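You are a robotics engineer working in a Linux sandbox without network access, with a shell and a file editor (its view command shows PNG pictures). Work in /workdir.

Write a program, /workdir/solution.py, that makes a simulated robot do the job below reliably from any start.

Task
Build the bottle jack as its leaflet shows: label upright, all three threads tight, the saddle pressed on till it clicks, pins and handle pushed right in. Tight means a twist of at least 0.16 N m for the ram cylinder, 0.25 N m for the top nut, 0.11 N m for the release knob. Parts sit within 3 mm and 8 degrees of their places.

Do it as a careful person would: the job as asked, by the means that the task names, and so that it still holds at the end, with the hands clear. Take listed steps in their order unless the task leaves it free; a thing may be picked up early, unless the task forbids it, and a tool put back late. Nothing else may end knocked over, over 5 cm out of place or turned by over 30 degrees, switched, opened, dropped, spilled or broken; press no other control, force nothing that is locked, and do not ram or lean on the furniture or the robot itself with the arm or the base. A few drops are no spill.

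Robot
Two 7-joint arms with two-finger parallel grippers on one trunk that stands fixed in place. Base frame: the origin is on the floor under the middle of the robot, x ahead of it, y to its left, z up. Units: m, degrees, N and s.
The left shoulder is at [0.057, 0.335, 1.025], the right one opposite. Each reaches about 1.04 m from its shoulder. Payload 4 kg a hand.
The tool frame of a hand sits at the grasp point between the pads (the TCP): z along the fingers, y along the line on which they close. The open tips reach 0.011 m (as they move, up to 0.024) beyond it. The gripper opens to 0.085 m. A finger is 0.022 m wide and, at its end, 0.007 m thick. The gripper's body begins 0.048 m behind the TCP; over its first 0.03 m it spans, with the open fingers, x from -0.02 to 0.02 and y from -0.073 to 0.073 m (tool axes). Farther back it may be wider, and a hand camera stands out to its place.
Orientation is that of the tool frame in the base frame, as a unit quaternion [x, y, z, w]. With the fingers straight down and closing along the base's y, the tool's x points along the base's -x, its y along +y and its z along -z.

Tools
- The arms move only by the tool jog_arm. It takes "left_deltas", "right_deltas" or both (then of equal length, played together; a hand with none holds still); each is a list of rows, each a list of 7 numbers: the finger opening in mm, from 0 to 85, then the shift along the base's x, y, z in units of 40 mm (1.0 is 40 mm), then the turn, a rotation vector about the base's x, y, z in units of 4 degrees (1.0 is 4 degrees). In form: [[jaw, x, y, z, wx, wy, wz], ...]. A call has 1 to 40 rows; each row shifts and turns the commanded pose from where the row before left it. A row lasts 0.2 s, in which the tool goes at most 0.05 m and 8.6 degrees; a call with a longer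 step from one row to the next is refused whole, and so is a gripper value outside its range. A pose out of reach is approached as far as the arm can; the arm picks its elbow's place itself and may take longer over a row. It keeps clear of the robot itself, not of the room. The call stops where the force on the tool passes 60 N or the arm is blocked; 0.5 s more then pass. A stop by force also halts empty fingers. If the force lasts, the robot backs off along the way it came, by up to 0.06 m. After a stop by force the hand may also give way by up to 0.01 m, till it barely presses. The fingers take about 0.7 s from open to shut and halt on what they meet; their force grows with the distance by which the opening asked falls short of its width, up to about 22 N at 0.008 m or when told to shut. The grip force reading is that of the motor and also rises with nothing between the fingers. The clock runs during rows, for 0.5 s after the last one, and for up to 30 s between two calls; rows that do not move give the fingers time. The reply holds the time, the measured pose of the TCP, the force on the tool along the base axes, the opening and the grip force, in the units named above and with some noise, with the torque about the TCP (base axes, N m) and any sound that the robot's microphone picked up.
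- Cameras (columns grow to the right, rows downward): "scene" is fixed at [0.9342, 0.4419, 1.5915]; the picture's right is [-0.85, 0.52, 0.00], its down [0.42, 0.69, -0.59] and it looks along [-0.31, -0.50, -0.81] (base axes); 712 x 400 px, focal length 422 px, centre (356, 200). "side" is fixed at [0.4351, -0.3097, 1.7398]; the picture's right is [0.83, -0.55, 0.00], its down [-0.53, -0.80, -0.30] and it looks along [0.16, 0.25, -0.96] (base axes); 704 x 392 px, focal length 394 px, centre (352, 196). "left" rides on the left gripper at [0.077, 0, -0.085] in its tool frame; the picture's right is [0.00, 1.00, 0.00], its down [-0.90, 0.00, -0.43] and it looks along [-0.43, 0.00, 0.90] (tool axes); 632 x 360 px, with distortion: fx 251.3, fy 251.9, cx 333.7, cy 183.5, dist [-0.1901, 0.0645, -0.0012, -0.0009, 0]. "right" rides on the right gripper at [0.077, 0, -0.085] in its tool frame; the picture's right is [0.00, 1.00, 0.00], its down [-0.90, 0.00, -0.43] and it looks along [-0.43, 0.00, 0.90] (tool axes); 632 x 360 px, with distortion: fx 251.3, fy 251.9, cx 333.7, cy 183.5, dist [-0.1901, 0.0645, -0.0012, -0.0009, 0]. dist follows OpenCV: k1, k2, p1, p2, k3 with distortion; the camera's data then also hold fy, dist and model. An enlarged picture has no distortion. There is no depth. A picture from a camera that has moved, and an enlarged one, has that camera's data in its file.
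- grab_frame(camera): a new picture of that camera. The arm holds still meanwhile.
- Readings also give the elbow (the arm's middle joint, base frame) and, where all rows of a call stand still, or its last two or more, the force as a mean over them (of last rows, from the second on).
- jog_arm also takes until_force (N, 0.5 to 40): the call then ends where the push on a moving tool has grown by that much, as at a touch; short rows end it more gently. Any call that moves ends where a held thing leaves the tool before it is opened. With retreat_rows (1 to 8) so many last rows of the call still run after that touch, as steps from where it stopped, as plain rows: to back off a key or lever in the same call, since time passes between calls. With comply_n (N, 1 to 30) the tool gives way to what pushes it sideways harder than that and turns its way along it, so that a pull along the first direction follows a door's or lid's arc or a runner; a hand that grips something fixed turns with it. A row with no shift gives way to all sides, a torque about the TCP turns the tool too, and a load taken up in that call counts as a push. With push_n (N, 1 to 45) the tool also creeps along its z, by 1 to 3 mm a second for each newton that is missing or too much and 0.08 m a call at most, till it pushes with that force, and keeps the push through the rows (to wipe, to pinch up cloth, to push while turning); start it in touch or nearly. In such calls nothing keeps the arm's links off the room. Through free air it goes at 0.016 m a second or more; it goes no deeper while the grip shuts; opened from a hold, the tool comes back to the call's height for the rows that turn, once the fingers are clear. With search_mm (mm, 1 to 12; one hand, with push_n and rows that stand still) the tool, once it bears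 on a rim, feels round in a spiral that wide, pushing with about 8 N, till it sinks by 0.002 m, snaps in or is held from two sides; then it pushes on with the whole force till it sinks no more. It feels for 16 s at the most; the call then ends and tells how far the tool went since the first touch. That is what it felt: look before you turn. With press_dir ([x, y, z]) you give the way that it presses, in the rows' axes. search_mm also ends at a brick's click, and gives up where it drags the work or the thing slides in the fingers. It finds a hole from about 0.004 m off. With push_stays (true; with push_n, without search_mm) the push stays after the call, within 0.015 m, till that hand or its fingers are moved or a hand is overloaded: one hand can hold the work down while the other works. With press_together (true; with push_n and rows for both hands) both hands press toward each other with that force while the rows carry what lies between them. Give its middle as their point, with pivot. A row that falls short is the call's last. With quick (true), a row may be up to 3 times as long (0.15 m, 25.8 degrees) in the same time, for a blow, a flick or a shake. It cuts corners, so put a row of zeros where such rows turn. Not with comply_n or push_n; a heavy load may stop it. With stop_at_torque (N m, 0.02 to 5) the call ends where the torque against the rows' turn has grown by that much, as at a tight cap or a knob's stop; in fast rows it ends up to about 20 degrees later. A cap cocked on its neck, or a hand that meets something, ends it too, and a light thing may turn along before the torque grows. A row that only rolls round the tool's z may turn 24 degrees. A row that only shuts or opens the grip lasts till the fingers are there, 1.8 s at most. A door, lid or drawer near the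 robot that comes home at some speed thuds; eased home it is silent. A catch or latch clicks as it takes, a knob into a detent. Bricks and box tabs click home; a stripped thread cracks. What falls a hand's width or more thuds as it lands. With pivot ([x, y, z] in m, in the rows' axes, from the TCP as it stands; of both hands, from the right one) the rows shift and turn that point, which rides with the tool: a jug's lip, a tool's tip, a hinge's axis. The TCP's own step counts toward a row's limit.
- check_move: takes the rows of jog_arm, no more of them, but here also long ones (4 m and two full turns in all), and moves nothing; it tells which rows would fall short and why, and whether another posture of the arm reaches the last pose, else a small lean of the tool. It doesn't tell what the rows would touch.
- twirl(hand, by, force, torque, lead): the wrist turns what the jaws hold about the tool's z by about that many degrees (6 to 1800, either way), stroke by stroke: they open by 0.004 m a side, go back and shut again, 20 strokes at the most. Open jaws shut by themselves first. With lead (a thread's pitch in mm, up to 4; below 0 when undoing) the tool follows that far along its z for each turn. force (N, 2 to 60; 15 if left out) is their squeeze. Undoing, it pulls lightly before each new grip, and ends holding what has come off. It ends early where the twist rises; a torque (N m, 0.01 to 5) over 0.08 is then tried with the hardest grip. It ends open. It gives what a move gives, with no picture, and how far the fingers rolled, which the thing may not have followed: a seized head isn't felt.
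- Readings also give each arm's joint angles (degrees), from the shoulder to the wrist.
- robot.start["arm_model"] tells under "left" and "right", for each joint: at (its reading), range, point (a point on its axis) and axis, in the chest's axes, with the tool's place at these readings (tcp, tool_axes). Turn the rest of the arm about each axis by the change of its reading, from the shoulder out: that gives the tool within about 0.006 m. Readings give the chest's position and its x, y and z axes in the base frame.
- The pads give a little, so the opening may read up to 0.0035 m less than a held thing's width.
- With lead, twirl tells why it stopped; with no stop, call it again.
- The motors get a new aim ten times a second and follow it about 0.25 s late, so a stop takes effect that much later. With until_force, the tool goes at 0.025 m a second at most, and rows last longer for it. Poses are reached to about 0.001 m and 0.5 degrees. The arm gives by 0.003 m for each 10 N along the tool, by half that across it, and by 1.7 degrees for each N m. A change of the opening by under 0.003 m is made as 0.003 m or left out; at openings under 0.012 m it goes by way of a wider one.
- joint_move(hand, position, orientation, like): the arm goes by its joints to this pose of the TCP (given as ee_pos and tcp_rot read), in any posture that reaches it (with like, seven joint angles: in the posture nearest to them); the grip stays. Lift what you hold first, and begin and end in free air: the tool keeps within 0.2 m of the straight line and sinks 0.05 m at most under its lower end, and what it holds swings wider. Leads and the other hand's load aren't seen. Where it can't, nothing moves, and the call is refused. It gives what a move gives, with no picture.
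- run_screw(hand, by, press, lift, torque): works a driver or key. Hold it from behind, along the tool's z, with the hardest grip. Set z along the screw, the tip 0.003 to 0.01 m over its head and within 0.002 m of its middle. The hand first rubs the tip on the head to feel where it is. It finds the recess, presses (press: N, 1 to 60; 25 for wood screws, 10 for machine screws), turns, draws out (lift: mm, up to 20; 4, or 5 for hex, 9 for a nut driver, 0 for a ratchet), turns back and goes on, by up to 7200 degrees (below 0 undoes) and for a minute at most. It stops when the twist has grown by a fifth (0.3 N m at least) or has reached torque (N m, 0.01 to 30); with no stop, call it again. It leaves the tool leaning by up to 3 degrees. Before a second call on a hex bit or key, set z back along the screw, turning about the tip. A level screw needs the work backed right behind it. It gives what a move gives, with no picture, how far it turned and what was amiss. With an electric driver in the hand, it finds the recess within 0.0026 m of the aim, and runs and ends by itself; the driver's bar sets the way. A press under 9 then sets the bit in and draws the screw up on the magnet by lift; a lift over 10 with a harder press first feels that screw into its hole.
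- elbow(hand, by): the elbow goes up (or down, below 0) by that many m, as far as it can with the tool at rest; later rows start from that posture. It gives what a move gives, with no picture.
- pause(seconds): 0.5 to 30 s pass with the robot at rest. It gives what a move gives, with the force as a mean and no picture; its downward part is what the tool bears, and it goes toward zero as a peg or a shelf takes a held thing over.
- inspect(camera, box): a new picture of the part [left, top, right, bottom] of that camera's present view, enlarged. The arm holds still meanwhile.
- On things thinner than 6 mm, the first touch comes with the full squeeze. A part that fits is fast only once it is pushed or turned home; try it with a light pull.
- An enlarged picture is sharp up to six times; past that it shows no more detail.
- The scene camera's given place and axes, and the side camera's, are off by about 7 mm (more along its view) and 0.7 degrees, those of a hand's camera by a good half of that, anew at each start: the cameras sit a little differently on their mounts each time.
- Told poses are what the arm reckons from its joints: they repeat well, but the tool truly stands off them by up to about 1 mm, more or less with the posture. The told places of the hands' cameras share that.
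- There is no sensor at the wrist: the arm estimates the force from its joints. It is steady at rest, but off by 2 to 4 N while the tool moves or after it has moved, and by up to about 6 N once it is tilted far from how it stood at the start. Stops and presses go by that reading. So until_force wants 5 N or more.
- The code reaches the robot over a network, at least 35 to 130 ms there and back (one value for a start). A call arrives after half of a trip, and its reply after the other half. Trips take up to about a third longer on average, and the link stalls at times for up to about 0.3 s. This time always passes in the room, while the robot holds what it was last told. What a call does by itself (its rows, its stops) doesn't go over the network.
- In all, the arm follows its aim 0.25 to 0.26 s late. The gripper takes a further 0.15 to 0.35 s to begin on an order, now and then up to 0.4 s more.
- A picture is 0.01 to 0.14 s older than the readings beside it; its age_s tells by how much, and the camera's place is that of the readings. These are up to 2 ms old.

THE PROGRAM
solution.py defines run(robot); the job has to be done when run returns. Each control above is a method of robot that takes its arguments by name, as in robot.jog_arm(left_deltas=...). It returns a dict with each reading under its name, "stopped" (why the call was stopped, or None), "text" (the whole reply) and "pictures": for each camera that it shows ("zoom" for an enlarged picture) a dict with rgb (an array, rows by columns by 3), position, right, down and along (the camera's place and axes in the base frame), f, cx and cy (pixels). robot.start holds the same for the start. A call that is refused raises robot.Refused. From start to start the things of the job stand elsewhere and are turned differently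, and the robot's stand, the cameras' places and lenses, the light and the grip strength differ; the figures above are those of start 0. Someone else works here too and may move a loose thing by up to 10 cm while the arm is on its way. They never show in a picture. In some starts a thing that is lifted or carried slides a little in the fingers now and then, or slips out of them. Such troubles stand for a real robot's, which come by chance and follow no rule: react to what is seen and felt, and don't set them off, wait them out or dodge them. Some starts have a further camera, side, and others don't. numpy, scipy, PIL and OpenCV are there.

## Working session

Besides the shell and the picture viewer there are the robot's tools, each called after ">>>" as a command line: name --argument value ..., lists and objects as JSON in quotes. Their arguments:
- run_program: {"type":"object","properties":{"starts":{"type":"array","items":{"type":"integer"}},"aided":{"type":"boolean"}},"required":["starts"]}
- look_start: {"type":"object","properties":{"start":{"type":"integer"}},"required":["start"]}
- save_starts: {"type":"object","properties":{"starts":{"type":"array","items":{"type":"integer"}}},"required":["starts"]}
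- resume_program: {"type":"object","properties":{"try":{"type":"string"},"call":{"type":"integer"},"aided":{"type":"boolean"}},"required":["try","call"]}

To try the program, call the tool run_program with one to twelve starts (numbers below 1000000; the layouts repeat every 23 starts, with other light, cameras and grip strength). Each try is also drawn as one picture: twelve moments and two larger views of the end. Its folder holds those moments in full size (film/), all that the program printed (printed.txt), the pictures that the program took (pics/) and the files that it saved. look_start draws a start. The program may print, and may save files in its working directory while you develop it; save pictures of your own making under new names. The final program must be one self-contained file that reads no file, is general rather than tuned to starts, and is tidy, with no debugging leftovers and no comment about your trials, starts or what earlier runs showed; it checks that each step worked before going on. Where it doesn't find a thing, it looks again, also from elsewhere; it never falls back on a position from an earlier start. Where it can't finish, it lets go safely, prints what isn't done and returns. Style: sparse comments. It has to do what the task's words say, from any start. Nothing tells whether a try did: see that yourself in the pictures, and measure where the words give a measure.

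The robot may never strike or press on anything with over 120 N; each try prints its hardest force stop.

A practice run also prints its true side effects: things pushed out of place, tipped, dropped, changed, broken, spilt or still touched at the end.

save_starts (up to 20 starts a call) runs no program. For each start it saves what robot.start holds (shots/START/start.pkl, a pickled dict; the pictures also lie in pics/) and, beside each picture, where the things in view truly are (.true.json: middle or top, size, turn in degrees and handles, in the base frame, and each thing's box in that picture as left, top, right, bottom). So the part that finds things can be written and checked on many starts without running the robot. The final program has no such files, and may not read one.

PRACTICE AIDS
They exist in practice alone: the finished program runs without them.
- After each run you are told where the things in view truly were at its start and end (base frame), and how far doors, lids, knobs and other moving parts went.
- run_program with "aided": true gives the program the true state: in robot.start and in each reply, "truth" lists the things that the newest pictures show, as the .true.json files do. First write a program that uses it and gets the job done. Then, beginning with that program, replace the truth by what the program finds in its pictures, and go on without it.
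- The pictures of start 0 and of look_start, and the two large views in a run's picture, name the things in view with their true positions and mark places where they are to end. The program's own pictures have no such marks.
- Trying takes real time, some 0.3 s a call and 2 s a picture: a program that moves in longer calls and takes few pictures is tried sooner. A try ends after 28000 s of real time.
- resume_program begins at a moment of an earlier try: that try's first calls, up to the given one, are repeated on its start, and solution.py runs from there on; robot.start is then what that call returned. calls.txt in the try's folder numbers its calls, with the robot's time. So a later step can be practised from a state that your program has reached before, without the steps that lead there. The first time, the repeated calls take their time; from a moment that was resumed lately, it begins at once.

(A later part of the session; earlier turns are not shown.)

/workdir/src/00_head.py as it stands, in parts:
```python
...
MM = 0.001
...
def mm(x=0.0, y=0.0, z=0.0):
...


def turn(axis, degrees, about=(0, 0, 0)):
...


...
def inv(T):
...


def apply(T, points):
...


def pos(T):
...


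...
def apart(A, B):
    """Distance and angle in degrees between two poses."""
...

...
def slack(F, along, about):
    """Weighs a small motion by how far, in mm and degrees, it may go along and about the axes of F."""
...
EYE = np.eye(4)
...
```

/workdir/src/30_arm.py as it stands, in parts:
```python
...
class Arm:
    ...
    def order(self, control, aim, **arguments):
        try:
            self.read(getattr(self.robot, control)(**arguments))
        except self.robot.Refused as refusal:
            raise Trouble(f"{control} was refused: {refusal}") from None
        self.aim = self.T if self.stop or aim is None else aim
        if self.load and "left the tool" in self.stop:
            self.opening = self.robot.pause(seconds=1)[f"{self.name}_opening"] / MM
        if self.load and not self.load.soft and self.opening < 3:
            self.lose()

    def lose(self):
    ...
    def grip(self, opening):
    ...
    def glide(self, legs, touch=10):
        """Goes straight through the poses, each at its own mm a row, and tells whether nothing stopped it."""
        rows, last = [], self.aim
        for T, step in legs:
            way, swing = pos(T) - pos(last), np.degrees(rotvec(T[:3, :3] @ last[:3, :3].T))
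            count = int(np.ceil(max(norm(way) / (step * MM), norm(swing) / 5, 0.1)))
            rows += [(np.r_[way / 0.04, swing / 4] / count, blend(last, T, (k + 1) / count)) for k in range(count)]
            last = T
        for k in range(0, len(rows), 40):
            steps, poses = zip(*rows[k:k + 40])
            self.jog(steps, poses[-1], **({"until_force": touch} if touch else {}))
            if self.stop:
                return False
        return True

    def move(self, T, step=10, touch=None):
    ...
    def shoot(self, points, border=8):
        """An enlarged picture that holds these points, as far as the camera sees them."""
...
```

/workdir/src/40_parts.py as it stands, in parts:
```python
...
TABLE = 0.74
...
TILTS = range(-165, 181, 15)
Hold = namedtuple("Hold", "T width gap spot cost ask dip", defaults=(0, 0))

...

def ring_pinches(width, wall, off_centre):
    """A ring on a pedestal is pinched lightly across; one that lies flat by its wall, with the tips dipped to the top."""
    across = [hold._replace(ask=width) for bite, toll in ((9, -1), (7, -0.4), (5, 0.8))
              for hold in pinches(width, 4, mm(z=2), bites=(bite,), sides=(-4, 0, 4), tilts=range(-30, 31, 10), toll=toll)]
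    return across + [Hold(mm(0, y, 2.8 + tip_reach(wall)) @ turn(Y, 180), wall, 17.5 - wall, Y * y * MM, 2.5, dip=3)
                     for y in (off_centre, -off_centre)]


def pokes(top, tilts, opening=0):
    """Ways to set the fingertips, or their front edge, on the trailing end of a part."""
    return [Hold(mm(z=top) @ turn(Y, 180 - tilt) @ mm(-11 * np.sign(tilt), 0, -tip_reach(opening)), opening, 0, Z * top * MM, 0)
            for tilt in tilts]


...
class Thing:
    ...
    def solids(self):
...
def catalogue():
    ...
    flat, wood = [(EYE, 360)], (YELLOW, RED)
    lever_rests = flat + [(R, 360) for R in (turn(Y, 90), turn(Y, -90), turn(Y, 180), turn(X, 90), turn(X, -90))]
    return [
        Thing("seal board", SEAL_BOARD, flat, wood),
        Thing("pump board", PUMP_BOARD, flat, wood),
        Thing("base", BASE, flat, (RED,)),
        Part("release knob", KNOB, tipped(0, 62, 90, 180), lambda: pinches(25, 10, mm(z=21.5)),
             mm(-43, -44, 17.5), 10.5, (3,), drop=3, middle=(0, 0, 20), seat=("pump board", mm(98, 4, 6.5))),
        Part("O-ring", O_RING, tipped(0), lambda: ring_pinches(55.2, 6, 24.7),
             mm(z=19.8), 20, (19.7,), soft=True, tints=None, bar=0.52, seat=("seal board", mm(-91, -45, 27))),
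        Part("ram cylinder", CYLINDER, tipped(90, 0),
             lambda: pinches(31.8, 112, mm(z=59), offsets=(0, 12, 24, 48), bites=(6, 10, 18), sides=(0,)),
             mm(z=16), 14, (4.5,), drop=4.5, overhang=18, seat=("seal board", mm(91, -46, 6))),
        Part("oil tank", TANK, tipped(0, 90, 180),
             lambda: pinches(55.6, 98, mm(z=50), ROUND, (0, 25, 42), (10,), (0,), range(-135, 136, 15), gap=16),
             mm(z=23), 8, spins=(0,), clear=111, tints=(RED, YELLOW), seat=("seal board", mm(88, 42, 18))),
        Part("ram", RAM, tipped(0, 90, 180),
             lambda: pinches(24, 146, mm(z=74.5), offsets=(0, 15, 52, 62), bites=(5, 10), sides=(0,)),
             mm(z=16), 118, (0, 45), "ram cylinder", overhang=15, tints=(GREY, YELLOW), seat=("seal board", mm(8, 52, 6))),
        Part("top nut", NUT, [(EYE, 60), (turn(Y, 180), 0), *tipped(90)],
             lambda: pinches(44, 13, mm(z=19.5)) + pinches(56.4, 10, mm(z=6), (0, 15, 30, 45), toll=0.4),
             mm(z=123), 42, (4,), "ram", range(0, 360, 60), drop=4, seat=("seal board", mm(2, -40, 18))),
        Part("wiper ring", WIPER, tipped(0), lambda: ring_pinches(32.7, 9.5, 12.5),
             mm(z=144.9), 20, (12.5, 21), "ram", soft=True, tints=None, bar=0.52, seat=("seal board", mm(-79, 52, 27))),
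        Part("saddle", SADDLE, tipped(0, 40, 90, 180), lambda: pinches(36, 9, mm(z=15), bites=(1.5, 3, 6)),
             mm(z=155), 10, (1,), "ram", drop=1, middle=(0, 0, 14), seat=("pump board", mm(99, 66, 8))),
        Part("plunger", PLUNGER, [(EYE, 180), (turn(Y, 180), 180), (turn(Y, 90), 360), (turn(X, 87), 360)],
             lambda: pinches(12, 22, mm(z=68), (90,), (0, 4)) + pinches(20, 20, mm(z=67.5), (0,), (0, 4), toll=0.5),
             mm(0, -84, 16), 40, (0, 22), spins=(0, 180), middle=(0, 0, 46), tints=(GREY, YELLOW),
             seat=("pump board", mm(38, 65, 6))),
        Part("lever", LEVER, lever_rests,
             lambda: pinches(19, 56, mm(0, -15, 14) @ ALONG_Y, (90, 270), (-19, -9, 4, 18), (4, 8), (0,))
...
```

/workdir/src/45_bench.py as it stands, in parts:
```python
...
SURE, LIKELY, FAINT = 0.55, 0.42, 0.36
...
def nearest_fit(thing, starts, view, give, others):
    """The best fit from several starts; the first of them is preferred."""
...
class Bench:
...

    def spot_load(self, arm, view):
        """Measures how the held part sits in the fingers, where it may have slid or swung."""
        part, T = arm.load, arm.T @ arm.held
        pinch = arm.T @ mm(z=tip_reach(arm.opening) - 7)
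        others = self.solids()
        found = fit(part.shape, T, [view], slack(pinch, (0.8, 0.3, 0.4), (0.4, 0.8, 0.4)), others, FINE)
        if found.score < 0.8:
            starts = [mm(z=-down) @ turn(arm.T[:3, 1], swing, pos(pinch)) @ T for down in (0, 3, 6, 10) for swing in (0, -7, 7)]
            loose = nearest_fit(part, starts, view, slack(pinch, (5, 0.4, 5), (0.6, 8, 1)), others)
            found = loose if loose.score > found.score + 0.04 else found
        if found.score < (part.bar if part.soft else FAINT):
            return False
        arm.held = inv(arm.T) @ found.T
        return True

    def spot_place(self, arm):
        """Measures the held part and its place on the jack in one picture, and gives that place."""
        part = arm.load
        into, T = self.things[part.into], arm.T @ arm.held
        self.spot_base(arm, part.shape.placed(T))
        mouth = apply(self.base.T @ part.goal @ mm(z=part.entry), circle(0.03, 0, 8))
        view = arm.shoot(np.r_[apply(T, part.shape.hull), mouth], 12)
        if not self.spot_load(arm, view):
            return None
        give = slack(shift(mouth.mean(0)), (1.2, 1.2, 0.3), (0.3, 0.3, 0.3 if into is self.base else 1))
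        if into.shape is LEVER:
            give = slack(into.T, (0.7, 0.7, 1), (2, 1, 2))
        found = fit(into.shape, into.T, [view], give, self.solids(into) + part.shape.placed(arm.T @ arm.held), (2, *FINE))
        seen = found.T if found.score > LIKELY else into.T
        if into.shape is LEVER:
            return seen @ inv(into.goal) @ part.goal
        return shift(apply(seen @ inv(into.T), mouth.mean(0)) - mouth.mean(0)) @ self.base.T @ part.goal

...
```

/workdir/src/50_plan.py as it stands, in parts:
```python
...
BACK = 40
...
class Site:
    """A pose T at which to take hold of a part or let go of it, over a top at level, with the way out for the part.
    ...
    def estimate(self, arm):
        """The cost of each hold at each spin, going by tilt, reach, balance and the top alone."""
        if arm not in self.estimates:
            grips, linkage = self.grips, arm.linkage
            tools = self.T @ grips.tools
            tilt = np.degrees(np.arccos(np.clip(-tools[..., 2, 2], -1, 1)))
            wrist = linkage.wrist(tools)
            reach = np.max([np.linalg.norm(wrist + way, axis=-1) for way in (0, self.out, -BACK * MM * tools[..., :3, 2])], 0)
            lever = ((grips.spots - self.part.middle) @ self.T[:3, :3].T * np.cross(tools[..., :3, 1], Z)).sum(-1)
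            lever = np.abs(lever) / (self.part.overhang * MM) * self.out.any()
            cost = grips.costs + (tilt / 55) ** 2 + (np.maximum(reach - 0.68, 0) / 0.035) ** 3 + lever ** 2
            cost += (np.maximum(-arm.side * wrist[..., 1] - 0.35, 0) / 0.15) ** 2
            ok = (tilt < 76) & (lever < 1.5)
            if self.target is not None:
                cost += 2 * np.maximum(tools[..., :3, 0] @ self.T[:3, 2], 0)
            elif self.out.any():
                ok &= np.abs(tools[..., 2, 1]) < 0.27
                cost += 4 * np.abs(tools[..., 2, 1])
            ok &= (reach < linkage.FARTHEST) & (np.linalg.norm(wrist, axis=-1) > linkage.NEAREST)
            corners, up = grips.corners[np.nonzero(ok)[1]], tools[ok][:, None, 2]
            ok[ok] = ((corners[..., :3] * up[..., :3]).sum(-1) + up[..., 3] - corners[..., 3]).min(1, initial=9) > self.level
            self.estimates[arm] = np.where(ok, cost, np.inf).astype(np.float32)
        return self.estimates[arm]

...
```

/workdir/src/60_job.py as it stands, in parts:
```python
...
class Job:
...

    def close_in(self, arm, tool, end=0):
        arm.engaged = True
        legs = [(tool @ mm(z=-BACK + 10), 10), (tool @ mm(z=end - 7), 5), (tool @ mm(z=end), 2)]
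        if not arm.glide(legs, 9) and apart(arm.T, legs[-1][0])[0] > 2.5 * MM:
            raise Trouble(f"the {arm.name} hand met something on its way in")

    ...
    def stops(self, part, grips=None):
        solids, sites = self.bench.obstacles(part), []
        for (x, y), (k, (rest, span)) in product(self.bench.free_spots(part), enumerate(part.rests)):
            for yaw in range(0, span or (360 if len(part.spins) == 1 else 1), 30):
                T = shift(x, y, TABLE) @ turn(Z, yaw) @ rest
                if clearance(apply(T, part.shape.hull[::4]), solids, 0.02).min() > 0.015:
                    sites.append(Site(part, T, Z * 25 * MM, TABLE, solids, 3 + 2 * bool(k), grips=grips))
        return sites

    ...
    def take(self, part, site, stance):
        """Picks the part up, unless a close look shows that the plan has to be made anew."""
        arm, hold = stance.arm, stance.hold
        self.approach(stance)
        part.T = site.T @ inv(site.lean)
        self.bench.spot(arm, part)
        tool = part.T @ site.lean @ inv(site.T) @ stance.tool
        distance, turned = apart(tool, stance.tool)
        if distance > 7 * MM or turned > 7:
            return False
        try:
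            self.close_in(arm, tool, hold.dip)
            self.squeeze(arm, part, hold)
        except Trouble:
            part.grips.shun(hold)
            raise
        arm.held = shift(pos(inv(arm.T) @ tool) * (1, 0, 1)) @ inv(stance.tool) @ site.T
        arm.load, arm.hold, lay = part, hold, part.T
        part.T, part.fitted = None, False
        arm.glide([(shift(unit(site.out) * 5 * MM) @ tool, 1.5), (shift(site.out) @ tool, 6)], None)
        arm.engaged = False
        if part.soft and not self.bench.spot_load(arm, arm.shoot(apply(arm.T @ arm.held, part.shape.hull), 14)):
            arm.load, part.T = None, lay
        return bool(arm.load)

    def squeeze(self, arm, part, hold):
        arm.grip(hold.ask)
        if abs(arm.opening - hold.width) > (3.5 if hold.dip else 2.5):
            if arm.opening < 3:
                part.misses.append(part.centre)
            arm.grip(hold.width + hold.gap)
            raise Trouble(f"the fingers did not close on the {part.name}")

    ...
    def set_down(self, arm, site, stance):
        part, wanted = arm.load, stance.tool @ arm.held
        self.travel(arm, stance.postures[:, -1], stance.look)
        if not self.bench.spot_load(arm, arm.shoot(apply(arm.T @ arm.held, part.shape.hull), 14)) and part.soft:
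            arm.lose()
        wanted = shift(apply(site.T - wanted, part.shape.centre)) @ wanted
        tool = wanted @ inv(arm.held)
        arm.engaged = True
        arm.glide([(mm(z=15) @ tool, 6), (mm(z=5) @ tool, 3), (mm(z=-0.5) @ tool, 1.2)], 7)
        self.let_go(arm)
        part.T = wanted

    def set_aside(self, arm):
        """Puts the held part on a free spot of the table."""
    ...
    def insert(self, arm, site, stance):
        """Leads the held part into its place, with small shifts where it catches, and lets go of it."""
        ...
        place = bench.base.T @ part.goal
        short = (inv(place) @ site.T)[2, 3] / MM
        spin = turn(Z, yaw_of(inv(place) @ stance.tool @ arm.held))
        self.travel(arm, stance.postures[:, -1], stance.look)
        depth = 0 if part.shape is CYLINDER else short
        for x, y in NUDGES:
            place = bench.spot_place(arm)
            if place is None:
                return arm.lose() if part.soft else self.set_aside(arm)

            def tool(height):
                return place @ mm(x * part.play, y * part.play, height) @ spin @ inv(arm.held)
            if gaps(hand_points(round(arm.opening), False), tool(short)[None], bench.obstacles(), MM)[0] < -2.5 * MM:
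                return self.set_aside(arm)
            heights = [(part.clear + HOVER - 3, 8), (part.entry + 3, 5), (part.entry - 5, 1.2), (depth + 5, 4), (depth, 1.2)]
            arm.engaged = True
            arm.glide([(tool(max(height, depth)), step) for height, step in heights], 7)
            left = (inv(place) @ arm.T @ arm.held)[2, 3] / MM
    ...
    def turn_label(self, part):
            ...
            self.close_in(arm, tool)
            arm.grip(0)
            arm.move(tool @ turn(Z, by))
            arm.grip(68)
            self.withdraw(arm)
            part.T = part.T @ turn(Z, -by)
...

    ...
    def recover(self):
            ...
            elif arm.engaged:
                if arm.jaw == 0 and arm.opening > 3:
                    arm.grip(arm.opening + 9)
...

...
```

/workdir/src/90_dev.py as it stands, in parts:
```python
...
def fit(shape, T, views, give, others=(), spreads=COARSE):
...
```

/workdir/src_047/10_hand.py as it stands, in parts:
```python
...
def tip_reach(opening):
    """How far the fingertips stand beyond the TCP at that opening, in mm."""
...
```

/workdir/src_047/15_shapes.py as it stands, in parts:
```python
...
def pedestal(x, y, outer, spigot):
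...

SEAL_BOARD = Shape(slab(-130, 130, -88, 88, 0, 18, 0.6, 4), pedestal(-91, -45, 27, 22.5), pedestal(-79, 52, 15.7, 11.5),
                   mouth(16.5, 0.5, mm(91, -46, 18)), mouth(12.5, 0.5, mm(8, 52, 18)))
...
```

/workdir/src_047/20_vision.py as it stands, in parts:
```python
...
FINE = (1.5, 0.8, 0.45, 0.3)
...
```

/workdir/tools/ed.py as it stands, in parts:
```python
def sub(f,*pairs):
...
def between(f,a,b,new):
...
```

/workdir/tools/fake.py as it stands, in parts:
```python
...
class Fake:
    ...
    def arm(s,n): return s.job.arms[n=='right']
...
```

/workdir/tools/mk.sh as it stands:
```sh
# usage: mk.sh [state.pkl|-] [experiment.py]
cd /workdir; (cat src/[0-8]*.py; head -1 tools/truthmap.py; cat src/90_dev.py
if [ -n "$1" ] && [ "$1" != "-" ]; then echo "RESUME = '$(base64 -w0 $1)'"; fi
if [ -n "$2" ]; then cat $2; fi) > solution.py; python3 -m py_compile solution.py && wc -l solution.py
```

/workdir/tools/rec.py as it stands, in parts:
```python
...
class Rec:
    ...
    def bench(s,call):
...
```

```bash
cd /workdir && cat > /tmp/e.py <<'E'
import sys; sys.path.insert(0,'tools')
from ed import *
sub('40_parts.py','Hold = namedtuple("Hold", "T width gap spot cost ask dip", defaults=(0, 0))','Hold = namedtuple("Hold", "T width gap spot cost dip", defaults=(EYE,))',
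 'ring_pinches(55.2, 6, 24.7)','wall_pinches(26)','ring_pinches(32.7, 9.5, 12.5)','wall_pinches(14.6)','20, (19.7,), soft','20, (16.5,), soft','20, (12.5, 21), "ram"','20, (19,), "ram"')
between('40_parts.py','def ring_pinches','def pokes','''def wall_pinches(radius):
    """Ways to take a ring's wall between the corners of the pads, which dip on to what it lies on.
    On a pedestal they close at a slant, so that one corner gets in between the ring and the spigot."""
    holds = []
    for slant, tilt, side in product((0, 30, 35), (25, 35, 45), (1, -1)):
        wall = mm(0, side * radius, 2) @ turn(X, -side * slant) @ mm(z=0.3)
        tool = turn(Y, 180 + tilt) @ mm(11, 0, -tip_reach(4))
        dip = inv(tool) @ mm(0, side * slant / 30, -4.5) @ tool
        holds.append(Hold(wall @ tool, 4, 9, pos(wall), 0.5 * (slant == 30), dip))
    return holds


''')
sub('30_arm.py','if self.load and not self.load.soft and self.opening < 3:','if self.load and self.opening < 2:')
sub('50_plan.py','            elif self.out.any():\n','            elif self.out.any() and not self.part.soft:\n')
sub('60_job.py','''    def close_in(self, arm, tool, end=0):
        arm.engaged = True
        legs = [(tool @ mm(z=-BACK + 10), 10), (tool @ mm(z=end - 7), 5), (tool @ mm(z=end), 2)]
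        if not arm.glide(legs, 9) and apart(arm.T, legs[-1][0])[0] > 2.5 * MM:''','''    def close_in(self, arm, tool):
        arm.engaged = True
        legs = [(tool @ mm(z=-BACK + 10), 10), (tool @ mm(z=-7), 5), (tool, 2)]
        if not arm.glide(legs, 9) and apart(arm.T, tool)[0] > 2.5 * MM:''',
 'self.close_in(arm, tool, hold.dip)','self.close_in(arm, tool @ hold.dip)',
 '''        arm.load, arm.hold, lay = part, hold, part.T
''','''        arm.load, arm.hold = part, hold
''','''        if part.soft and not self.bench.spot_load(arm, arm.shoot(apply(arm.T @ arm.held, part.shape.hull), 14)):
            arm.load, part.T = None, lay
        return bool(arm.load)
''','''        return True
''','''        arm.grip(hold.ask)
        if abs(arm.opening - hold.width) > (3.5 if hold.dip else 2.5):
            if arm.opening < 3:
''','''        arm.grip(0)
        if abs(arm.opening - hold.width) > 2.5:
            if arm.opening < 2 and not part.soft:
''','''        if not self.bench.spot_load(arm, arm.shoot(apply(arm.T @ arm.held, part.shape.hull), 14)) and part.soft:
            arm.lose()
''','''        self.bench.spot_load(arm, arm.shoot(apply(arm.T @ arm.held, part.shape.hull), 14))
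''','return arm.lose() if part.soft else self.set_aside(arm)','return self.set_aside(arm)',
 'sites.append(Site(part, T, Z * 25 * MM, TABLE, solids, 3 + 2 * bool(k), grips=grips))','sites.append(Site(part, T, Z * 25 * MM, TABLE - part.soft * 8 * MM, solids, 3 + 2 * bool(k), grips=grips))',
 'if arm.jaw == 0 and arm.opening > 3:','if arm.jaw == 0 and arm.opening > 2:')
between('45_bench.py','    def spot_load','    def spot_place','''    def spot_load(self, arm, view):
        """Measures how the held part sits in the fingers, where it may have slid or swung."""
        part, T, others = arm.load, arm.T @ arm.held, self.solids()
        if part.soft:
            pinch = arm.T @ mm(-10, 0, tip_reach(4) - 1)
            found = fit(part.shape, T, [view], slack(pinch, (1, 0.3, 1), (2.5, 2.5, 2.5)), others, (2.5, *FINE))
            arm.held = inv(arm.T) @ (found.T if found.score > LIKELY else T)
            return True
        pinch = arm.T @ mm(z=tip_reach(arm.opening) - 7)
        found = fit(part.shape, T, [view], slack(pinch, (0.8, 0.3, 0.4), (0.4, 0.8, 0.4)), others, FINE)
        if found.score < 0.8:
            starts = [mm(z=-down) @ turn(arm.T[:3, 1], swing, pos(pinch)) @ T for down in (0, 3, 6, 10) for swing in (0, -7, 7)]
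            loose = nearest_fit(part, starts, view, slack(pinch, (5, 0.4, 5), (0.6, 8, 1)), others)
            found = loose if loose.score > found.score + 0.04 else found
        if found.score > FAINT:
            arm.held = inv(arm.T) @ found.T
        return found.score > FAINT

''')
sub('15_shapes.py','pedestal(-91, -45, 27, 22.5), pedestal(-79, 52, 15.7, 11.5)','pedestal(-91, -45, 26.8, 22.5), pedestal(-79, 52, 15.5, 11)')
E
python3 /tmp/e.py && sh tools/mk.sh && sh tools/fk.sh "0 1 2 3 4 5 6 7 8 9" "10 11 12 13 14 15 16 17 18 19" 2000 | sed -E 's/(cpu [0-9]+s).*\|(O-ri[^|]*)\|.*\|(ring[^|]*)\|.*/\1 \2 \3/'
```

```text
2032 solution.py
 1 0 cpu 12s O-ri l42/42 3.3 ring l42/42 2.8
 1 1 cpu 16s O-ri l42/42 3.3 ring r42/42 2.8
 1 2 cpu 10s O-ri l42/42 3.3 ring l42/42 2.8
 1 3 cpu 14s O-ri l42/42 3.3 ring l42/42 2.8
 1 4 cpu 12s O-ri l42/42 3.3 ring l42/42 2.8
 1 5 cpu 13s O-ri l42/42 3.3 ring l42/42 2.8
 1 6 cpu 12s O-ri l42/42 3.3 ring l42/42 2.8
 1 7 cpu 11s O-ri l42/42 3.3 ring l42/42 2.8
 1 8 cpu 13s O-ri l42/42 3.3 ring l42/42 2.8
 1 9 cpu 11s O-ri l42/42 3.3 ring l42/42 2.8
 1 10 cpu 12s O-ri l42/42 3.3 ring l42/42 2.8
 1 11 cpu 11s O-ri l42/42 3.3 ring l42/42 2.8
 1 12 cpu 12s O-ri l42/42 3.3 ring l42/42 2.8
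 1 13 cpu 12s O-ri r42/42 3.3 ring r42/42 2.8
 1 14 cpu 12s O-ri l42/42 3.3 ring l42/42 2.8
 1 15 cpu 13s O-ri r42/42 3.3 ring l42/42 2.9
 1 16 cpu 12s O-ri l42/42 3.3 ring l42/42 2.8
 1 17 cpu 10s O-ri l42/42 3.3 ring l42/42 2.8
 1 18 cpu 13s O-ri l42/42 3.3 ring l42/42 2.8
 1 19 cpu 15s O-ri l42/42 3.3 ring l42/42 2.8
```

>>> run_program --starts '[0,1,8,11,14]' --aided true

```text
start 0: the program ran to its end; ended at 616 s after 425 calls; force stops 0; side effects: none; picture: runs/056_start0/film.png
truly, at the start (base frame, m): tank o-ring middle [0.633, 0.124, 0.769], turned -89.0 degrees; oil tank middle [0.703, 0.334, 0.79], turned 72.0 degrees; jack ram middle [0.731, 0.223, 0.82], turned -89.0 degrees; wiper ring middle [0.643, 0.219, 0.769], turned -89.0 degrees; pump plunger middle [0.639, -0.215, 0.786], turned -71.0 degrees; pump lever middle [0.58, -0.02, 0.753], turned 108.0 degrees; clevis pin middle [0.525, -0.258, 0.775], turned -71.0 degrees; clevis pin middle [0.544, -0.313, 0.775], turned -71.0 degrees; jack handle middle [0.645, -0.351, 0.778], turned 19.0 degrees; ram cylinder middle [0.503, 0.049, 0.756], turned -70.0 degrees; top nut middle [0.725, 0.131, 0.771], turned -89.0 degrees; jack saddle middle [0.696, -0.196, 0.758], turned -71.0 degrees; release knob middle [0.859, -0.004, 0.753], turned -24.0 degrees; o-ring carton middle [0.559, 0.426, 0.75], turned -4.0 degrees; jack parts board middle [0.724, 0.171, 0.755], turned -89.0 degrees; paste tin middle [0.659, 0.426, 0.749], turned -90.0 degrees
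truly, at the end (base frame, m): tank o-ring middle [0.633, 0.124, 0.769], turned -89.0 degrees; oil tank middle [0.703, 0.334, 0.79], turned 72.0 degrees; jack ram middle [0.731, 0.223, 0.82], turned -89.0 degrees; wiper ring middle [0.643, 0.219, 0.769], turned -89.0 degrees; pump plunger middle [0.639, -0.215, 0.786], turned -71.0 degrees; pump lever middle [0.578, -0.02, 0.753], turned 94.0 degrees; clevis pin middle [0.525, -0.258, 0.775], turned -71.0 degrees; clevis pin middle [0.544, -0.313, 0.775], turned -71.0 degrees; jack handle middle [0.645, -0.351, 0.778], turned 19.0 degrees; ram cylinder middle [0.503, 0.049, 0.756], turned -70.0 degrees; top nut middle [0.725, 0.131, 0.771], turned -89.0 degrees; jack saddle middle [0.696, -0.196, 0.758], turned -71.0 degrees; release knob middle [0.609, -0.087, 0.796], turned 91.0 degrees
truly, parts that move: seal kit box left front ear turns from 90 (shut) to 0 (open) degrees: -0 at the start, -0 to -0 on the way, -0 at the end
145 release knob: the release knob does not go in
148 release knob: joint_move was refused: it found no way there; nothing moved
228 release knob: the base is not where it was seen
231 release knob: the release knob is no longer in the fingers
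292 release knob: the release knob is not where it was seen
411 Stopped because the release knob is nowhere to be seen. Not done: release knob, O-ring, ram cylinder, oil tank, ram, top nut, wiper ring, saddle, plunger, lever, post pin, plunger pin, handle
done 0 calls 424 clock 616 real 619

start 1: the program ran to its end; ended at 627 s after 374 calls; force stops 0; side effects: none; picture: runs/056_start1/film.png
truly, at the start (base frame, m): tank o-ring middle [0.482, 0.096, 0.769], turned -90.0 degrees; oil tank middle [0.69, -0.12, 0.79], turned -2.0 degrees; jack ram middle [0.582, 0.193, 0.82], turned -90.0 degrees; wiper ring middle [0.494, 0.191, 0.769], turned -90.0 degrees; pump plunger middle [0.629, -0.276, 0.786], turned -83.0 degrees; pump lever middle [0.416, -0.133, 0.753], turned 113.0 degrees; clevis pin middle [0.509, -0.296, 0.775], turned -83.0 degrees; clevis pin middle [0.516, -0.353, 0.775], turned -83.0 degrees; jack handle middle [0.608, -0.411, 0.778], turned 7.0 degrees; ram cylinder middle [0.672, -0.017, 0.756], turned -56.0 degrees; top nut middle [0.558, 0.287, 0.753], turned 10.0 degrees; jack saddle middle [0.688, -0.269, 0.758], turned -83.0 degrees; release knob middle [0.672, -0.192, 0.753], turned -62.0 degrees; jack parts board middle [0.574, 0.141, 0.755], turned -90.0 degrees; jack parts board middle [0.6, -0.347, 0.759], turned -83.0 degrees; o-ring carton middle [0.459, 0.376, 0.75], turned -4.0 degrees
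truly, at the end (base frame, m): tank o-ring middle [0.599, -0.057, 0.761], turned 164.0 degrees; oil tank middle [0.69, -0.12, 0.79], turned -2.0 degrees; jack ram middle [0.582, 0.193, 0.82], turned -90.0 degrees; wiper ring middle [0.494, 0.191, 0.769], turned -90.0 degrees; pump plunger middle [0.629, -0.276, 0.786], turned -83.0 degrees; pump lever middle [0.416, -0.133, 0.753], turned 113.0 degrees; clevis pin middle [0.509, -0.296, 0.775], turned -83.0 degrees; clevis pin middle [0.516, -0.353, 0.775], turned -83.0 degrees; jack handle middle [0.608, -0.411, 0.778], turned 7.0 degrees; ram cylinder middle [0.602, -0.04, 0.821], turned 74.0 degrees; top nut middle [0.558, 0.287, 0.753], turned 10.0 degrees; jack saddle middle [0.688, -0.269, 0.758], turned -83.0 degrees; release knob middle [0.556, -0.1, 0.771], turned 42.0 degrees; seal kit box left front ear middle [0.437, 0.537, 0.741], turned to -0.0 degrees (shut 90.0, open 0.0); o-ring carton middle [0.459, 0.376, 0.75], turned -4.0 degrees; seal kit box left side middle [0.437, 0.644, 0.741], turned to 0.0 degrees (shut 90.0, open 0.0)
truly, parts that move: seal kit box left front ear turns from 90 (shut) to 0 (open) degrees: -0 at the start, -0 to -0 on the way, -0 at the end; seal kit box left side turns from 90 (shut) to 0 (open) degrees: 0 at the start, 0 to 0 on the way, 0 at the end; seal kit box inner wall turns from 90 (shut) to 0 (open) degrees: -0 at the start, -0 to -0 on the way, -0 at the end
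214 ram cylinder: the ram cylinder is not on the jack
360 Stopped because the ram cylinder is nowhere to be seen. Not done: ram cylinder, oil tank, ram, top nut, wiper ring, saddle, plunger, lever, post pin, plunger pin, handle
done 2 calls 374 clock 627 real 591

start 8: the program ran to its end; ended at 1033 s after 988 calls; force stops 0; side effects: none; picture: runs/056_start8/film.png
truly, at the start (base frame, m): tank o-ring middle [0.465, 0.191, 0.769], turned -96.0 degrees; oil tank middle [0.696, -0.006, 0.79], turned -179.0 degrees; jack ram middle [0.575, 0.276, 0.82], turned -96.0 degrees; wiper ring middle [0.487, 0.284, 0.769], turned -96.0 degrees; pump plunger middle [0.6, -0.177, 0.786], turned -88.0 degrees; pump lever middle [0.407, -0.05, 0.753], turned -65.0 degrees; clevis pin middle [0.479, -0.185, 0.775], turned -88.0 degrees; clevis pin middle [0.481, -0.243, 0.775], turned -88.0 degrees; jack handle middle [0.566, -0.309, 0.778], turned 2.0 degrees; ram cylinder middle [0.647, 0.382, 0.756], turned -12.0 degrees; top nut middle [0.557, 0.185, 0.771], turned -96.0 degrees; jack saddle middle [0.623, -0.107, 0.75], turned -88.0 degrees; release knob middle [0.68, -0.077, 0.753], turned -46.0 degrees; jack parts board middle [0.564, -0.244, 0.759], turned -88.0 degrees; jack base middle [0.589, 0.01, 0.788], turned -90.0 degrees; paste tin middle [0.559, 0.476, 0.749], turned -90.0 degrees
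truly, at the end (base frame, m): tank o-ring middle [0.6, 0.045, 0.761], turned 149.0 degrees; oil tank middle [0.696, -0.006, 0.79], turned -179.0 degrees; jack ram middle [0.575, 0.276, 0.82], turned -97.0 degrees; wiper ring middle [0.488, 0.284, 0.769], turned -97.0 degrees; pump plunger middle [0.6, -0.177, 0.786], turned -88.0 degrees; pump lever middle [0.407, -0.05, 0.753], turned -65.0 degrees; clevis pin middle [0.479, -0.185, 0.775], turned -88.0 degrees; clevis pin middle [0.481, -0.243, 0.775], turned -88.0 degrees; jack handle middle [0.566, -0.309, 0.778], turned 2.0 degrees; ram cylinder middle [0.605, 0.062, 0.818], turned 89.0 degrees; top nut middle [0.557, 0.185, 0.771], turned -97.0 degrees; jack saddle middle [0.623, -0.107, 0.75], turned -88.0 degrees; release knob middle [0.557, 0.0, 0.771], turned -96.0 degrees; o-ring carton middle [0.459, 0.476, 0.75], turned -4.0 degrees; seal kit box left front ear middle [0.437, 0.637, 0.741], turned to -0.0 degrees (shut 90.0, open 0.0)
truly, parts that move: seal kit box left front ear turns from 90 (shut) to 0 (open) degrees: -0 at the start, -0 to -0 on the way, -0 at the end
236 ram cylinder: the ram cylinder is not on the jack
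283 ram cylinder: there is no clear way for the right arm
395 ram cylinder: there is no clear way for the right arm
515 ram cylinder: there is no clear way for the right arm
636 ram cylinder: there is no clear way for the right arm
746 ram cylinder: there is no clear way for the right arm
864 ram cylinder: there is no clear way for the right arm
975 ram cylinder: there is no clear way for the right arm
done 2 calls 988 clock 1033 real 1193

start 11: the program ran to its end; ended at 1382 s after 760 calls; force stops 0; side effects: none; picture: runs/056_start11/film.png
truly, at the start (base frame, m): tank o-ring middle [0.487, 0.054, 0.769], turned -93.0 degrees; oil tank middle [0.657, 0.282, 0.79], turned -170.0 degrees; jack ram middle [0.592, 0.146, 0.82], turned -93.0 degrees; wiper ring middle [0.505, 0.148, 0.769], turned -93.0 degrees; pump plunger middle [0.611, -0.296, 0.786], turned -85.0 degrees; pump lever middle [0.553, -0.336, 0.771], turned -85.0 degrees; clevis pin middle [0.491, -0.311, 0.775], turned -85.0 degrees; clevis pin middle [0.496, -0.369, 0.775], turned -85.0 degrees; jack handle middle [0.586, -0.429, 0.778], turned 5.0 degrees; ram cylinder middle [0.762, -0.132, 0.756], turned 113.0 degrees; top nut middle [0.478, -0.072, 0.753], turned -84.0 degrees; jack saddle middle [0.671, -0.29, 0.758], turned -85.0 degrees; release knob middle [0.438, -0.184, 0.753], turned 152.0 degrees; jack parts board middle [0.582, 0.094, 0.755], turned -93.0 degrees; jack parts board middle [0.58, -0.365, 0.759], turned -85.0 degrees; jack base middle [0.639, -0.09, 0.788], turned -90.0 degrees
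truly, at the end (base frame, m): tank o-ring middle [0.649, -0.056, 0.765], turned 151.0 degrees; oil tank middle [0.657, 0.282, 0.79], turned -170.0 degrees; jack ram middle [0.593, 0.145, 0.82], turned -93.0 degrees; wiper ring middle [0.505, 0.148, 0.769], turned -93.0 degrees; pump plunger middle [0.611, -0.296, 0.786], turned -85.0 degrees; pump lever middle [0.553, -0.336, 0.771], turned -85.0 degrees; clevis pin middle [0.491, -0.311, 0.775], turned -85.0 degrees; clevis pin middle [0.496, -0.369, 0.775], turned -85.0 degrees; jack handle middle [0.586, -0.429, 0.778], turned 5.0 degrees; ram cylinder middle [0.762, -0.132, 0.756], turned 113.0 degrees; top nut middle [0.478, -0.072, 0.753], turned -84.0 degrees; jack saddle middle [0.671, -0.29, 0.758], turned -85.0 degrees; release knob middle [0.606, -0.1, 0.771], turned -52.0 degrees; seal kit box left front ear middle [0.487, 0.537, 0.741], turned to -0.0 degrees (shut 90.0, open 0.0); o-ring carton middle [0.509, 0.376, 0.75], turned -4.0 degrees
truly, parts that move: seal kit box left front ear turns from 90 (shut) to 0 (open) degrees: -0 at the start, -0 to -0 on the way, -0 at the end
215 O-ring: the O-ring does not go right in
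291 O-ring: the O-ring does not go right in
369 O-ring: the O-ring does not go right in
447 O-ring: the O-ring does not go right in
525 O-ring: the O-ring does not go right in
601 O-ring: the O-ring does not go right in
679 O-ring: the O-ring does not go right in
757 O-ring: the O-ring does not go right in
done 1 calls 760 clock 1382 real 942

start 14: the program ran to its end; ended at 1143 s after 666 calls; force stops 0; side effects: none; picture: runs/056_start14/film.png
truly, at the start (base frame, m): tank o-ring middle [0.53, 0.159, 0.769], turned -90.0 degrees; oil tank middle [0.697, 0.04, 0.79], turned -44.0 degrees; jack ram middle [0.63, 0.255, 0.82], turned -90.0 degrees; wiper ring middle [0.542, 0.254, 0.769], turned -90.0 degrees; pump plunger middle [0.575, -0.228, 0.786], turned -92.0 degrees; pump lever middle [0.395, 0.041, 0.753], turned 146.0 degrees; clevis pin middle [0.453, -0.227, 0.775], turned -92.0 degrees; clevis pin middle [0.451, -0.285, 0.775], turned -92.0 degrees; jack handle middle [0.532, -0.357, 0.778], turned -2.0 degrees; ram cylinder middle [0.706, -0.113, 0.756], turned -48.0 degrees; top nut middle [0.47, -0.123, 0.753], turned -128.0 degrees; jack saddle middle [0.635, -0.23, 0.758], turned -92.0 degrees; release knob middle [0.62, -0.142, 0.753], turned 12.0 degrees; jack parts board middle [0.622, 0.203, 0.755], turned -90.0 degrees; jack parts board middle [0.534, -0.292, 0.759], turned -92.0 degrees; jack base middle [0.589, -0.04, 0.788], turned -90.0 degrees
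truly, at the end (base frame, m): tank o-ring middle [0.599, -0.007, 0.765], turned 163.0 degrees; oil tank middle [0.697, 0.04, 0.79], turned -44.0 degrees; jack ram middle [0.63, 0.255, 0.82], turned -90.0 degrees; wiper ring middle [0.542, 0.254, 0.769], turned -90.0 degrees; pump plunger middle [0.575, -0.228, 0.786], turned -92.0 degrees; pump lever middle [0.395, 0.041, 0.753], turned 146.0 degrees; clevis pin middle [0.453, -0.227, 0.775], turned -92.0 degrees; clevis pin middle [0.451, -0.285, 0.775], turned -92.0 degrees; jack handle middle [0.532, -0.357, 0.778], turned -2.0 degrees; ram cylinder middle [0.706, -0.113, 0.756], turned -48.0 degrees; top nut middle [0.47, -0.123, 0.753], turned -128.0 degrees; jack saddle middle [0.635, -0.23, 0.758], turned -92.0 degrees; release knob middle [0.555, -0.05, 0.771], turned 83.0 degrees; o-ring carton middle [0.459, 0.426, 0.75], turned -4.0 degrees; seal kit box left front ear middle [0.437, 0.587, 0.741], turned to -0.0 degrees (shut 90.0, open 0.0); jack parts board middle [0.534, -0.292, 0.759], turned -92.0 degrees
truly, parts that move: seal kit box left front ear turns from 90 (shut) to 0 (open) degrees: -0 at the start, -0 to -0 on the way, -0 at the end; seal kit box inner wall turns from 90 (shut) to 0 (open) degrees: -0 at the start, -0 to -0 on the way, -0 at the end
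204 O-ring: the O-ring does not go right in
268 O-ring: the O-ring does not go right in
332 O-ring: the O-ring does not go right in
398 O-ring: the O-ring does not go right in
464 O-ring: the O-ring does not go right in
528 O-ring: the O-ring does not go right in
594 O-ring: the O-ring does not go right in
660 O-ring: the O-ring does not go right in
done 1 calls 666 clock 1143 real 831
```

```bash
cd /workdir && lg(){ awk -v a=$2 -v b=$3 '$1>=a && $1<=b' runs/$1/log.txt | grep -v "identify\|twirl" | cut -c1-${4:-170}; }; lg 056_start11 115 216; echo; lg 056_start14 115 190; echo; lg 056_start8 115 236
```

```text
 155   336   base s0.68/0.68x1 moved [-0.2 -0.1 -0.2] yaw -0.1 e[-0.3  0.1 -1.4] y-90 t0
 156   336  height release knob 1.6 s0.59/0.59x2 e[0.1 0.6 0.1] y-52 t0
 156   336 INSTALL O-ring
 156   336 PLAN O-ring to goal left tilt 42/42 w4 cost 3.3 1s
 166   360  spot O-ring s0.86/0.86x1 moved [0.8 0.5 0. ] e[0.4 0.9 0.2] y-93 t0
 168   365   squeeze [(0.0, 4.1, 36.0)] F [0.  0.4 5.2] off [ 0.2 -2.   1.4]
 175   380   base s0.61/0.62x6 moved [ 0.6 -0.6  0.8] yaw 0.0 e[ 0.4 -0.3 -0.4] y-90 t0
 176   380   load O-ring True s0.67/0.67x1 slid [-0.9  0.  -0.3] [-0.7 -0.5  0.9] e[1.4 0.7 0.4] y149 t0
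 176   380   place s0.59/0.59x1 [-0.   0.1 -0.1] [0. 0. 0.]
 177   385   let go at [-0.6  0.1 16.1] F [-0.5 -0.5 -0.2]
 179   388  finish
 180   388   base s0.61/0.61x6 moved [-0.5 -0.6 -0.9] yaw 0.1 e[-0.1 -0.9 -1.3] y-90 t0
 181   388  height O-ring 7.9 s0.45/0.6x3 e[ 0.3 -0.8  3.5] y151 t10
 191   408   base s0.66/0.66x1 moved [-0.1  1.3  0.3] yaw -0.1 e[-0.1  0.4 -0.9] y-90 t0
 193   416    jog_arm stopped in row 20 (right hand): touch; the commanded pose now lies on the row's line, as f [] [[-1.2, 1.7, 1.8]]
 195   419  press O-ring (6, 2.5) 7.5
 196   419   base s0.65/0.65x1 moved [ 0.   0.1 -0. ] yaw -0.1 e[-0.1  0.5 -1. ] y-90 t0
 197   419  height O-ring 10.2 s0.51/0.75x3 e[-0.7 -0.3  6. ] y151 t10
 200   422   base s0.65/0.65x6 moved [ 0.1 -0.1 -0.1] yaw -0.1 e[ 0.   0.4 -1.1] y-90 t0
 202   429    jog_arm stopped in row 19 (right hand): touch; the commanded pose now lies on the row's line, as f [] [[-0.6, 0.0, 0.9]]
 204   433  press O-ring (6, 2.5) 7.7
 205   433   base s0.65/0.65x6 moved [-0.3 -0.1  0.3] yaw -0.1 e[-0.3  0.3 -0.8] y-90 t0
 206   433  height O-ring 10.4 s0.51/0.75x3 e[-0.8 -0.4  6.3] y151 t10
 209   436   base s0.65/0.65x1 moved [ 0.1 -0.  -0.3] yaw -0.1 e[-0.1  0.3 -1.1] y-90 t0
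 211   443    jog_arm stopped in row 20 (right hand): touch; the commanded pose now lies on the row's line, as f [] [[0.1, 1.4, 1.0]]
 213   447  press O-ring (6, 2.5) 7.8
 214   447   base s0.65/0.65x1 moved [-0.2  0.1  0.2] yaw -0.1 e[-0.3  0.4 -0.9] y-90 t0
 215   447  height O-ring 10.2 s0.53/0.75x3 e[-1.  -0.3  6.1] y151 t10
 215   447 !! O-ring: the O-ring does not go right in

 149   335   base s0.7/0.7x1 moved [ 0.1 -0.2 -0.1] yaw -0.2 e[ 0.5 -0.8 -0.9] y-90 t0
 150   335  height release knob 1.8 s0.58/0.59x2 e[ 1.  -0.3  0.7] y83 t0
 150   335 INSTALL O-ring
 150   335 PLAN O-ring to goal left tilt 42/42 w4 cost 3.3 1s
 160   356  spot O-ring s0.75/0.75x1 moved [-0.2  0.  -0.2] e[ 0.2 -0.5 -0.1] y-90 t0
 162   360   squeeze [(0.0, 3.9, 30.6)] F [1.1 1.3 3.4] off [-1.   0.9  1.3]
 169   374   base s0.65/0.65x6 moved [0.1 0.  0.3] yaw -0.0 e[ 1.  -1.  -0.7] y-90 t0
 170   374   load O-ring True s0.73/0.73x1 slid [ 1.  -0.7 -0.3] [ 1.  -1.4  3. ] e[ 0.2 -0.7 -0.7] y163 t3
 170   374   place s0.65/0.65x1 [-0.   0.  -0.4] [0. 0. 0.]
 171   379   let go at [-0.1 -0.  16. ] F [1.  0.7 1.1]
 173   382  finish
 174   382   base s0.67/0.67x1 moved [ 0.   0.2 -0.1] yaw -0.1 e[ 1.   0.3 -0.7] y-90 t0
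 175   382  height O-ring 8.9 s0.41/0.65x3 e[-0.7  0.7  5.1] y163 t8
 182   394   base s0.66/0.66x1 moved [-0.5  0.6 -0. ] yaw -0.1 e[ 0.5  1.1 -0.6] y-90 t0
 184   402    jog_arm stopped in row 21 (left hand): touch; the commanded pose now lies on the row's line, as fa [] [[-0.4, 2.0, 2.6]]
 186   406  press O-ring (6, 2.5) 7.3
 187   406   base s0.67/0.67x1 moved [ 0.1 -0.   0.1] yaw -0.1 e[ 0.5  1.  -0.5] y-90 t0
 188   406  height O-ring 9.8 s0.47/0.7x3 e[-0.9  0.1  6.1] y163 t8
 190   407   base s0.67/0.67x1 moved [-0.   0.  -0.2] yaw -0.1 e[ 0.4  1.1 -0.7] y-90 t0

 115   177   base s0.7/0.7x1 moved [0.9 0.2 0.6] yaw -0.2 e[-0.5  0.1 -1.4] y-90 t0
 116   177   base s0.7/0.7x1 moved [ 0.2 -0.1  0.1] yaw -0.2 e[-0.3  0.  -1.3] y-90 t0
 117   177  height release knob 6.0 s0.61/0.65x3 e[0.4 0.9 1.7] y-97 t0
 168   383   base s0.69/0.69x1 moved [-0.3  0.4 -0.3] yaw -0.4 e[-0.7  0.4 -1.6] y-90 t0
 169   383  height release knob 1.9 s0.56/0.58x2 e[-0.2  1.2  0.3] y-96 t0
 169   383 INSTALL O-ring
 169   383 PLAN O-ring to goal left tilt 42/42 w4 cost 3.3 1s
 175   391  spot O-ring s0.81/0.81x1 moved [ 1.3 -0.4 -0.2] e[-0.4 -0.7  0.3] y-96 t0
 177   395   squeeze [(0.0, 3.9, 36.0)] F [-0.6 -0.2  1.3] off [-0.1  0.6  1.2]
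 185   408   base s0.66/0.66x1 moved [ 0.1 -0.7  0.1] yaw -0.4 e[-0.5 -0.3 -1.4] y-90 t0
 186   408   load O-ring True s0.75/0.75x1 slid [-0.1 -0.3 -0. ] [ 0.5 -0.3  0.3] e[-0.6 -0.1  0.1] y149 t1
 186   408   place s0.58/0.58x1 [ 0.2  0.1 -0. ] [0. 0. 0.]
 187   412   let go at [-0.1  0.2 16.4] F [-1.8 -0.6  1. ]
 189   416  finish
 190   416   base s0.65/0.65x1 moved [ 0.1 -0.1 -0.1] yaw -0.3 e[-0.3 -0.4 -1.5] y-90 t0
 191   416  height O-ring 11.3 s0.33/0.58x3 e[-1.2  0.3  0.6] y150 t1
 197   426   base s0.69/0.69x1 moved [-0.2  0.7  0. ] yaw -0.4 e[-0.5  0.4 -1.4] y-90 t0
 199   434    jog_arm stopped in row 22 (left hand): touch; the commanded pose now lies on the row's line, as fa [] [[-1.3, 0.4, 0.5]]
 201   437  press O-ring (6, 2.5) 7.7
 202   437   base s0.67/0.67x1 moved [-0.2  0.2  0. ] yaw -0.4 e[-0.7  0.6 -1.3] y-90 t0
 203   437  height O-ring 0.9 s0.81/0.81x3 e[-1.1 -0.6  0.3] y149 t0
 203   437 INSTALL ram cylinder
 203   437 PLAN ram cylinder to goal left tilt 30/60 w31.8 cost 2.7 0s
 210   448  spot ram cylinder s0.53/0.53x10 moved [ 1.6  0.7 -0.7] e[-0.2 -0.6 -0.9] y-12 t90
 212   452   squeeze [(0.0, 31.5, 39.2)] F [-2.  -1.1  0.2] off [ 0.5 -0.4  0.1]
 221   468   base s0.58/0.58x6 moved [ 0.2 -1.8  0.4] yaw -0.7 e[-1.  -1.3 -1.1] y-90 t0
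 222   468   load ram cylinder True s0.47/0.56x14 slid [9.3 0.  4.5] [0.2 2.1 0.2] e[  0.8   0.1 -11.4] y75 t180
 222   468   place s0.55/0.55x1 [0.7 0.4 0. ] [0. 0. 0.]
 223   473    jog_arm stopped in row 16 (left hand): touch; the commanded pose now lies on the row's line, as fa [] [[0.6, -1.8, 1.9]]
 223   473   let go at [ 0.7 -0.1  3.7] F [ 0.6 -1.8  1.9]
 225   476  finish
 234   494   base s0.56/0.56x6 moved [ 0.4  1.6 -0.5] yaw -0.4 e[-0.2  0.2 -1.6] y-90 t0
 235   494   base s0.59/0.59x6 moved [ 0.2  0.1 -0. ] yaw -0.3 e[ 0.1  0.3 -1.6] y-90 t0
 236   494  height ram cylinder None s0.1/0.11x3 e[ -4.  -17.5  -0.9] y89 t160
 236   494 !! ram cylinder: the ram cylinder is not on the jack
```

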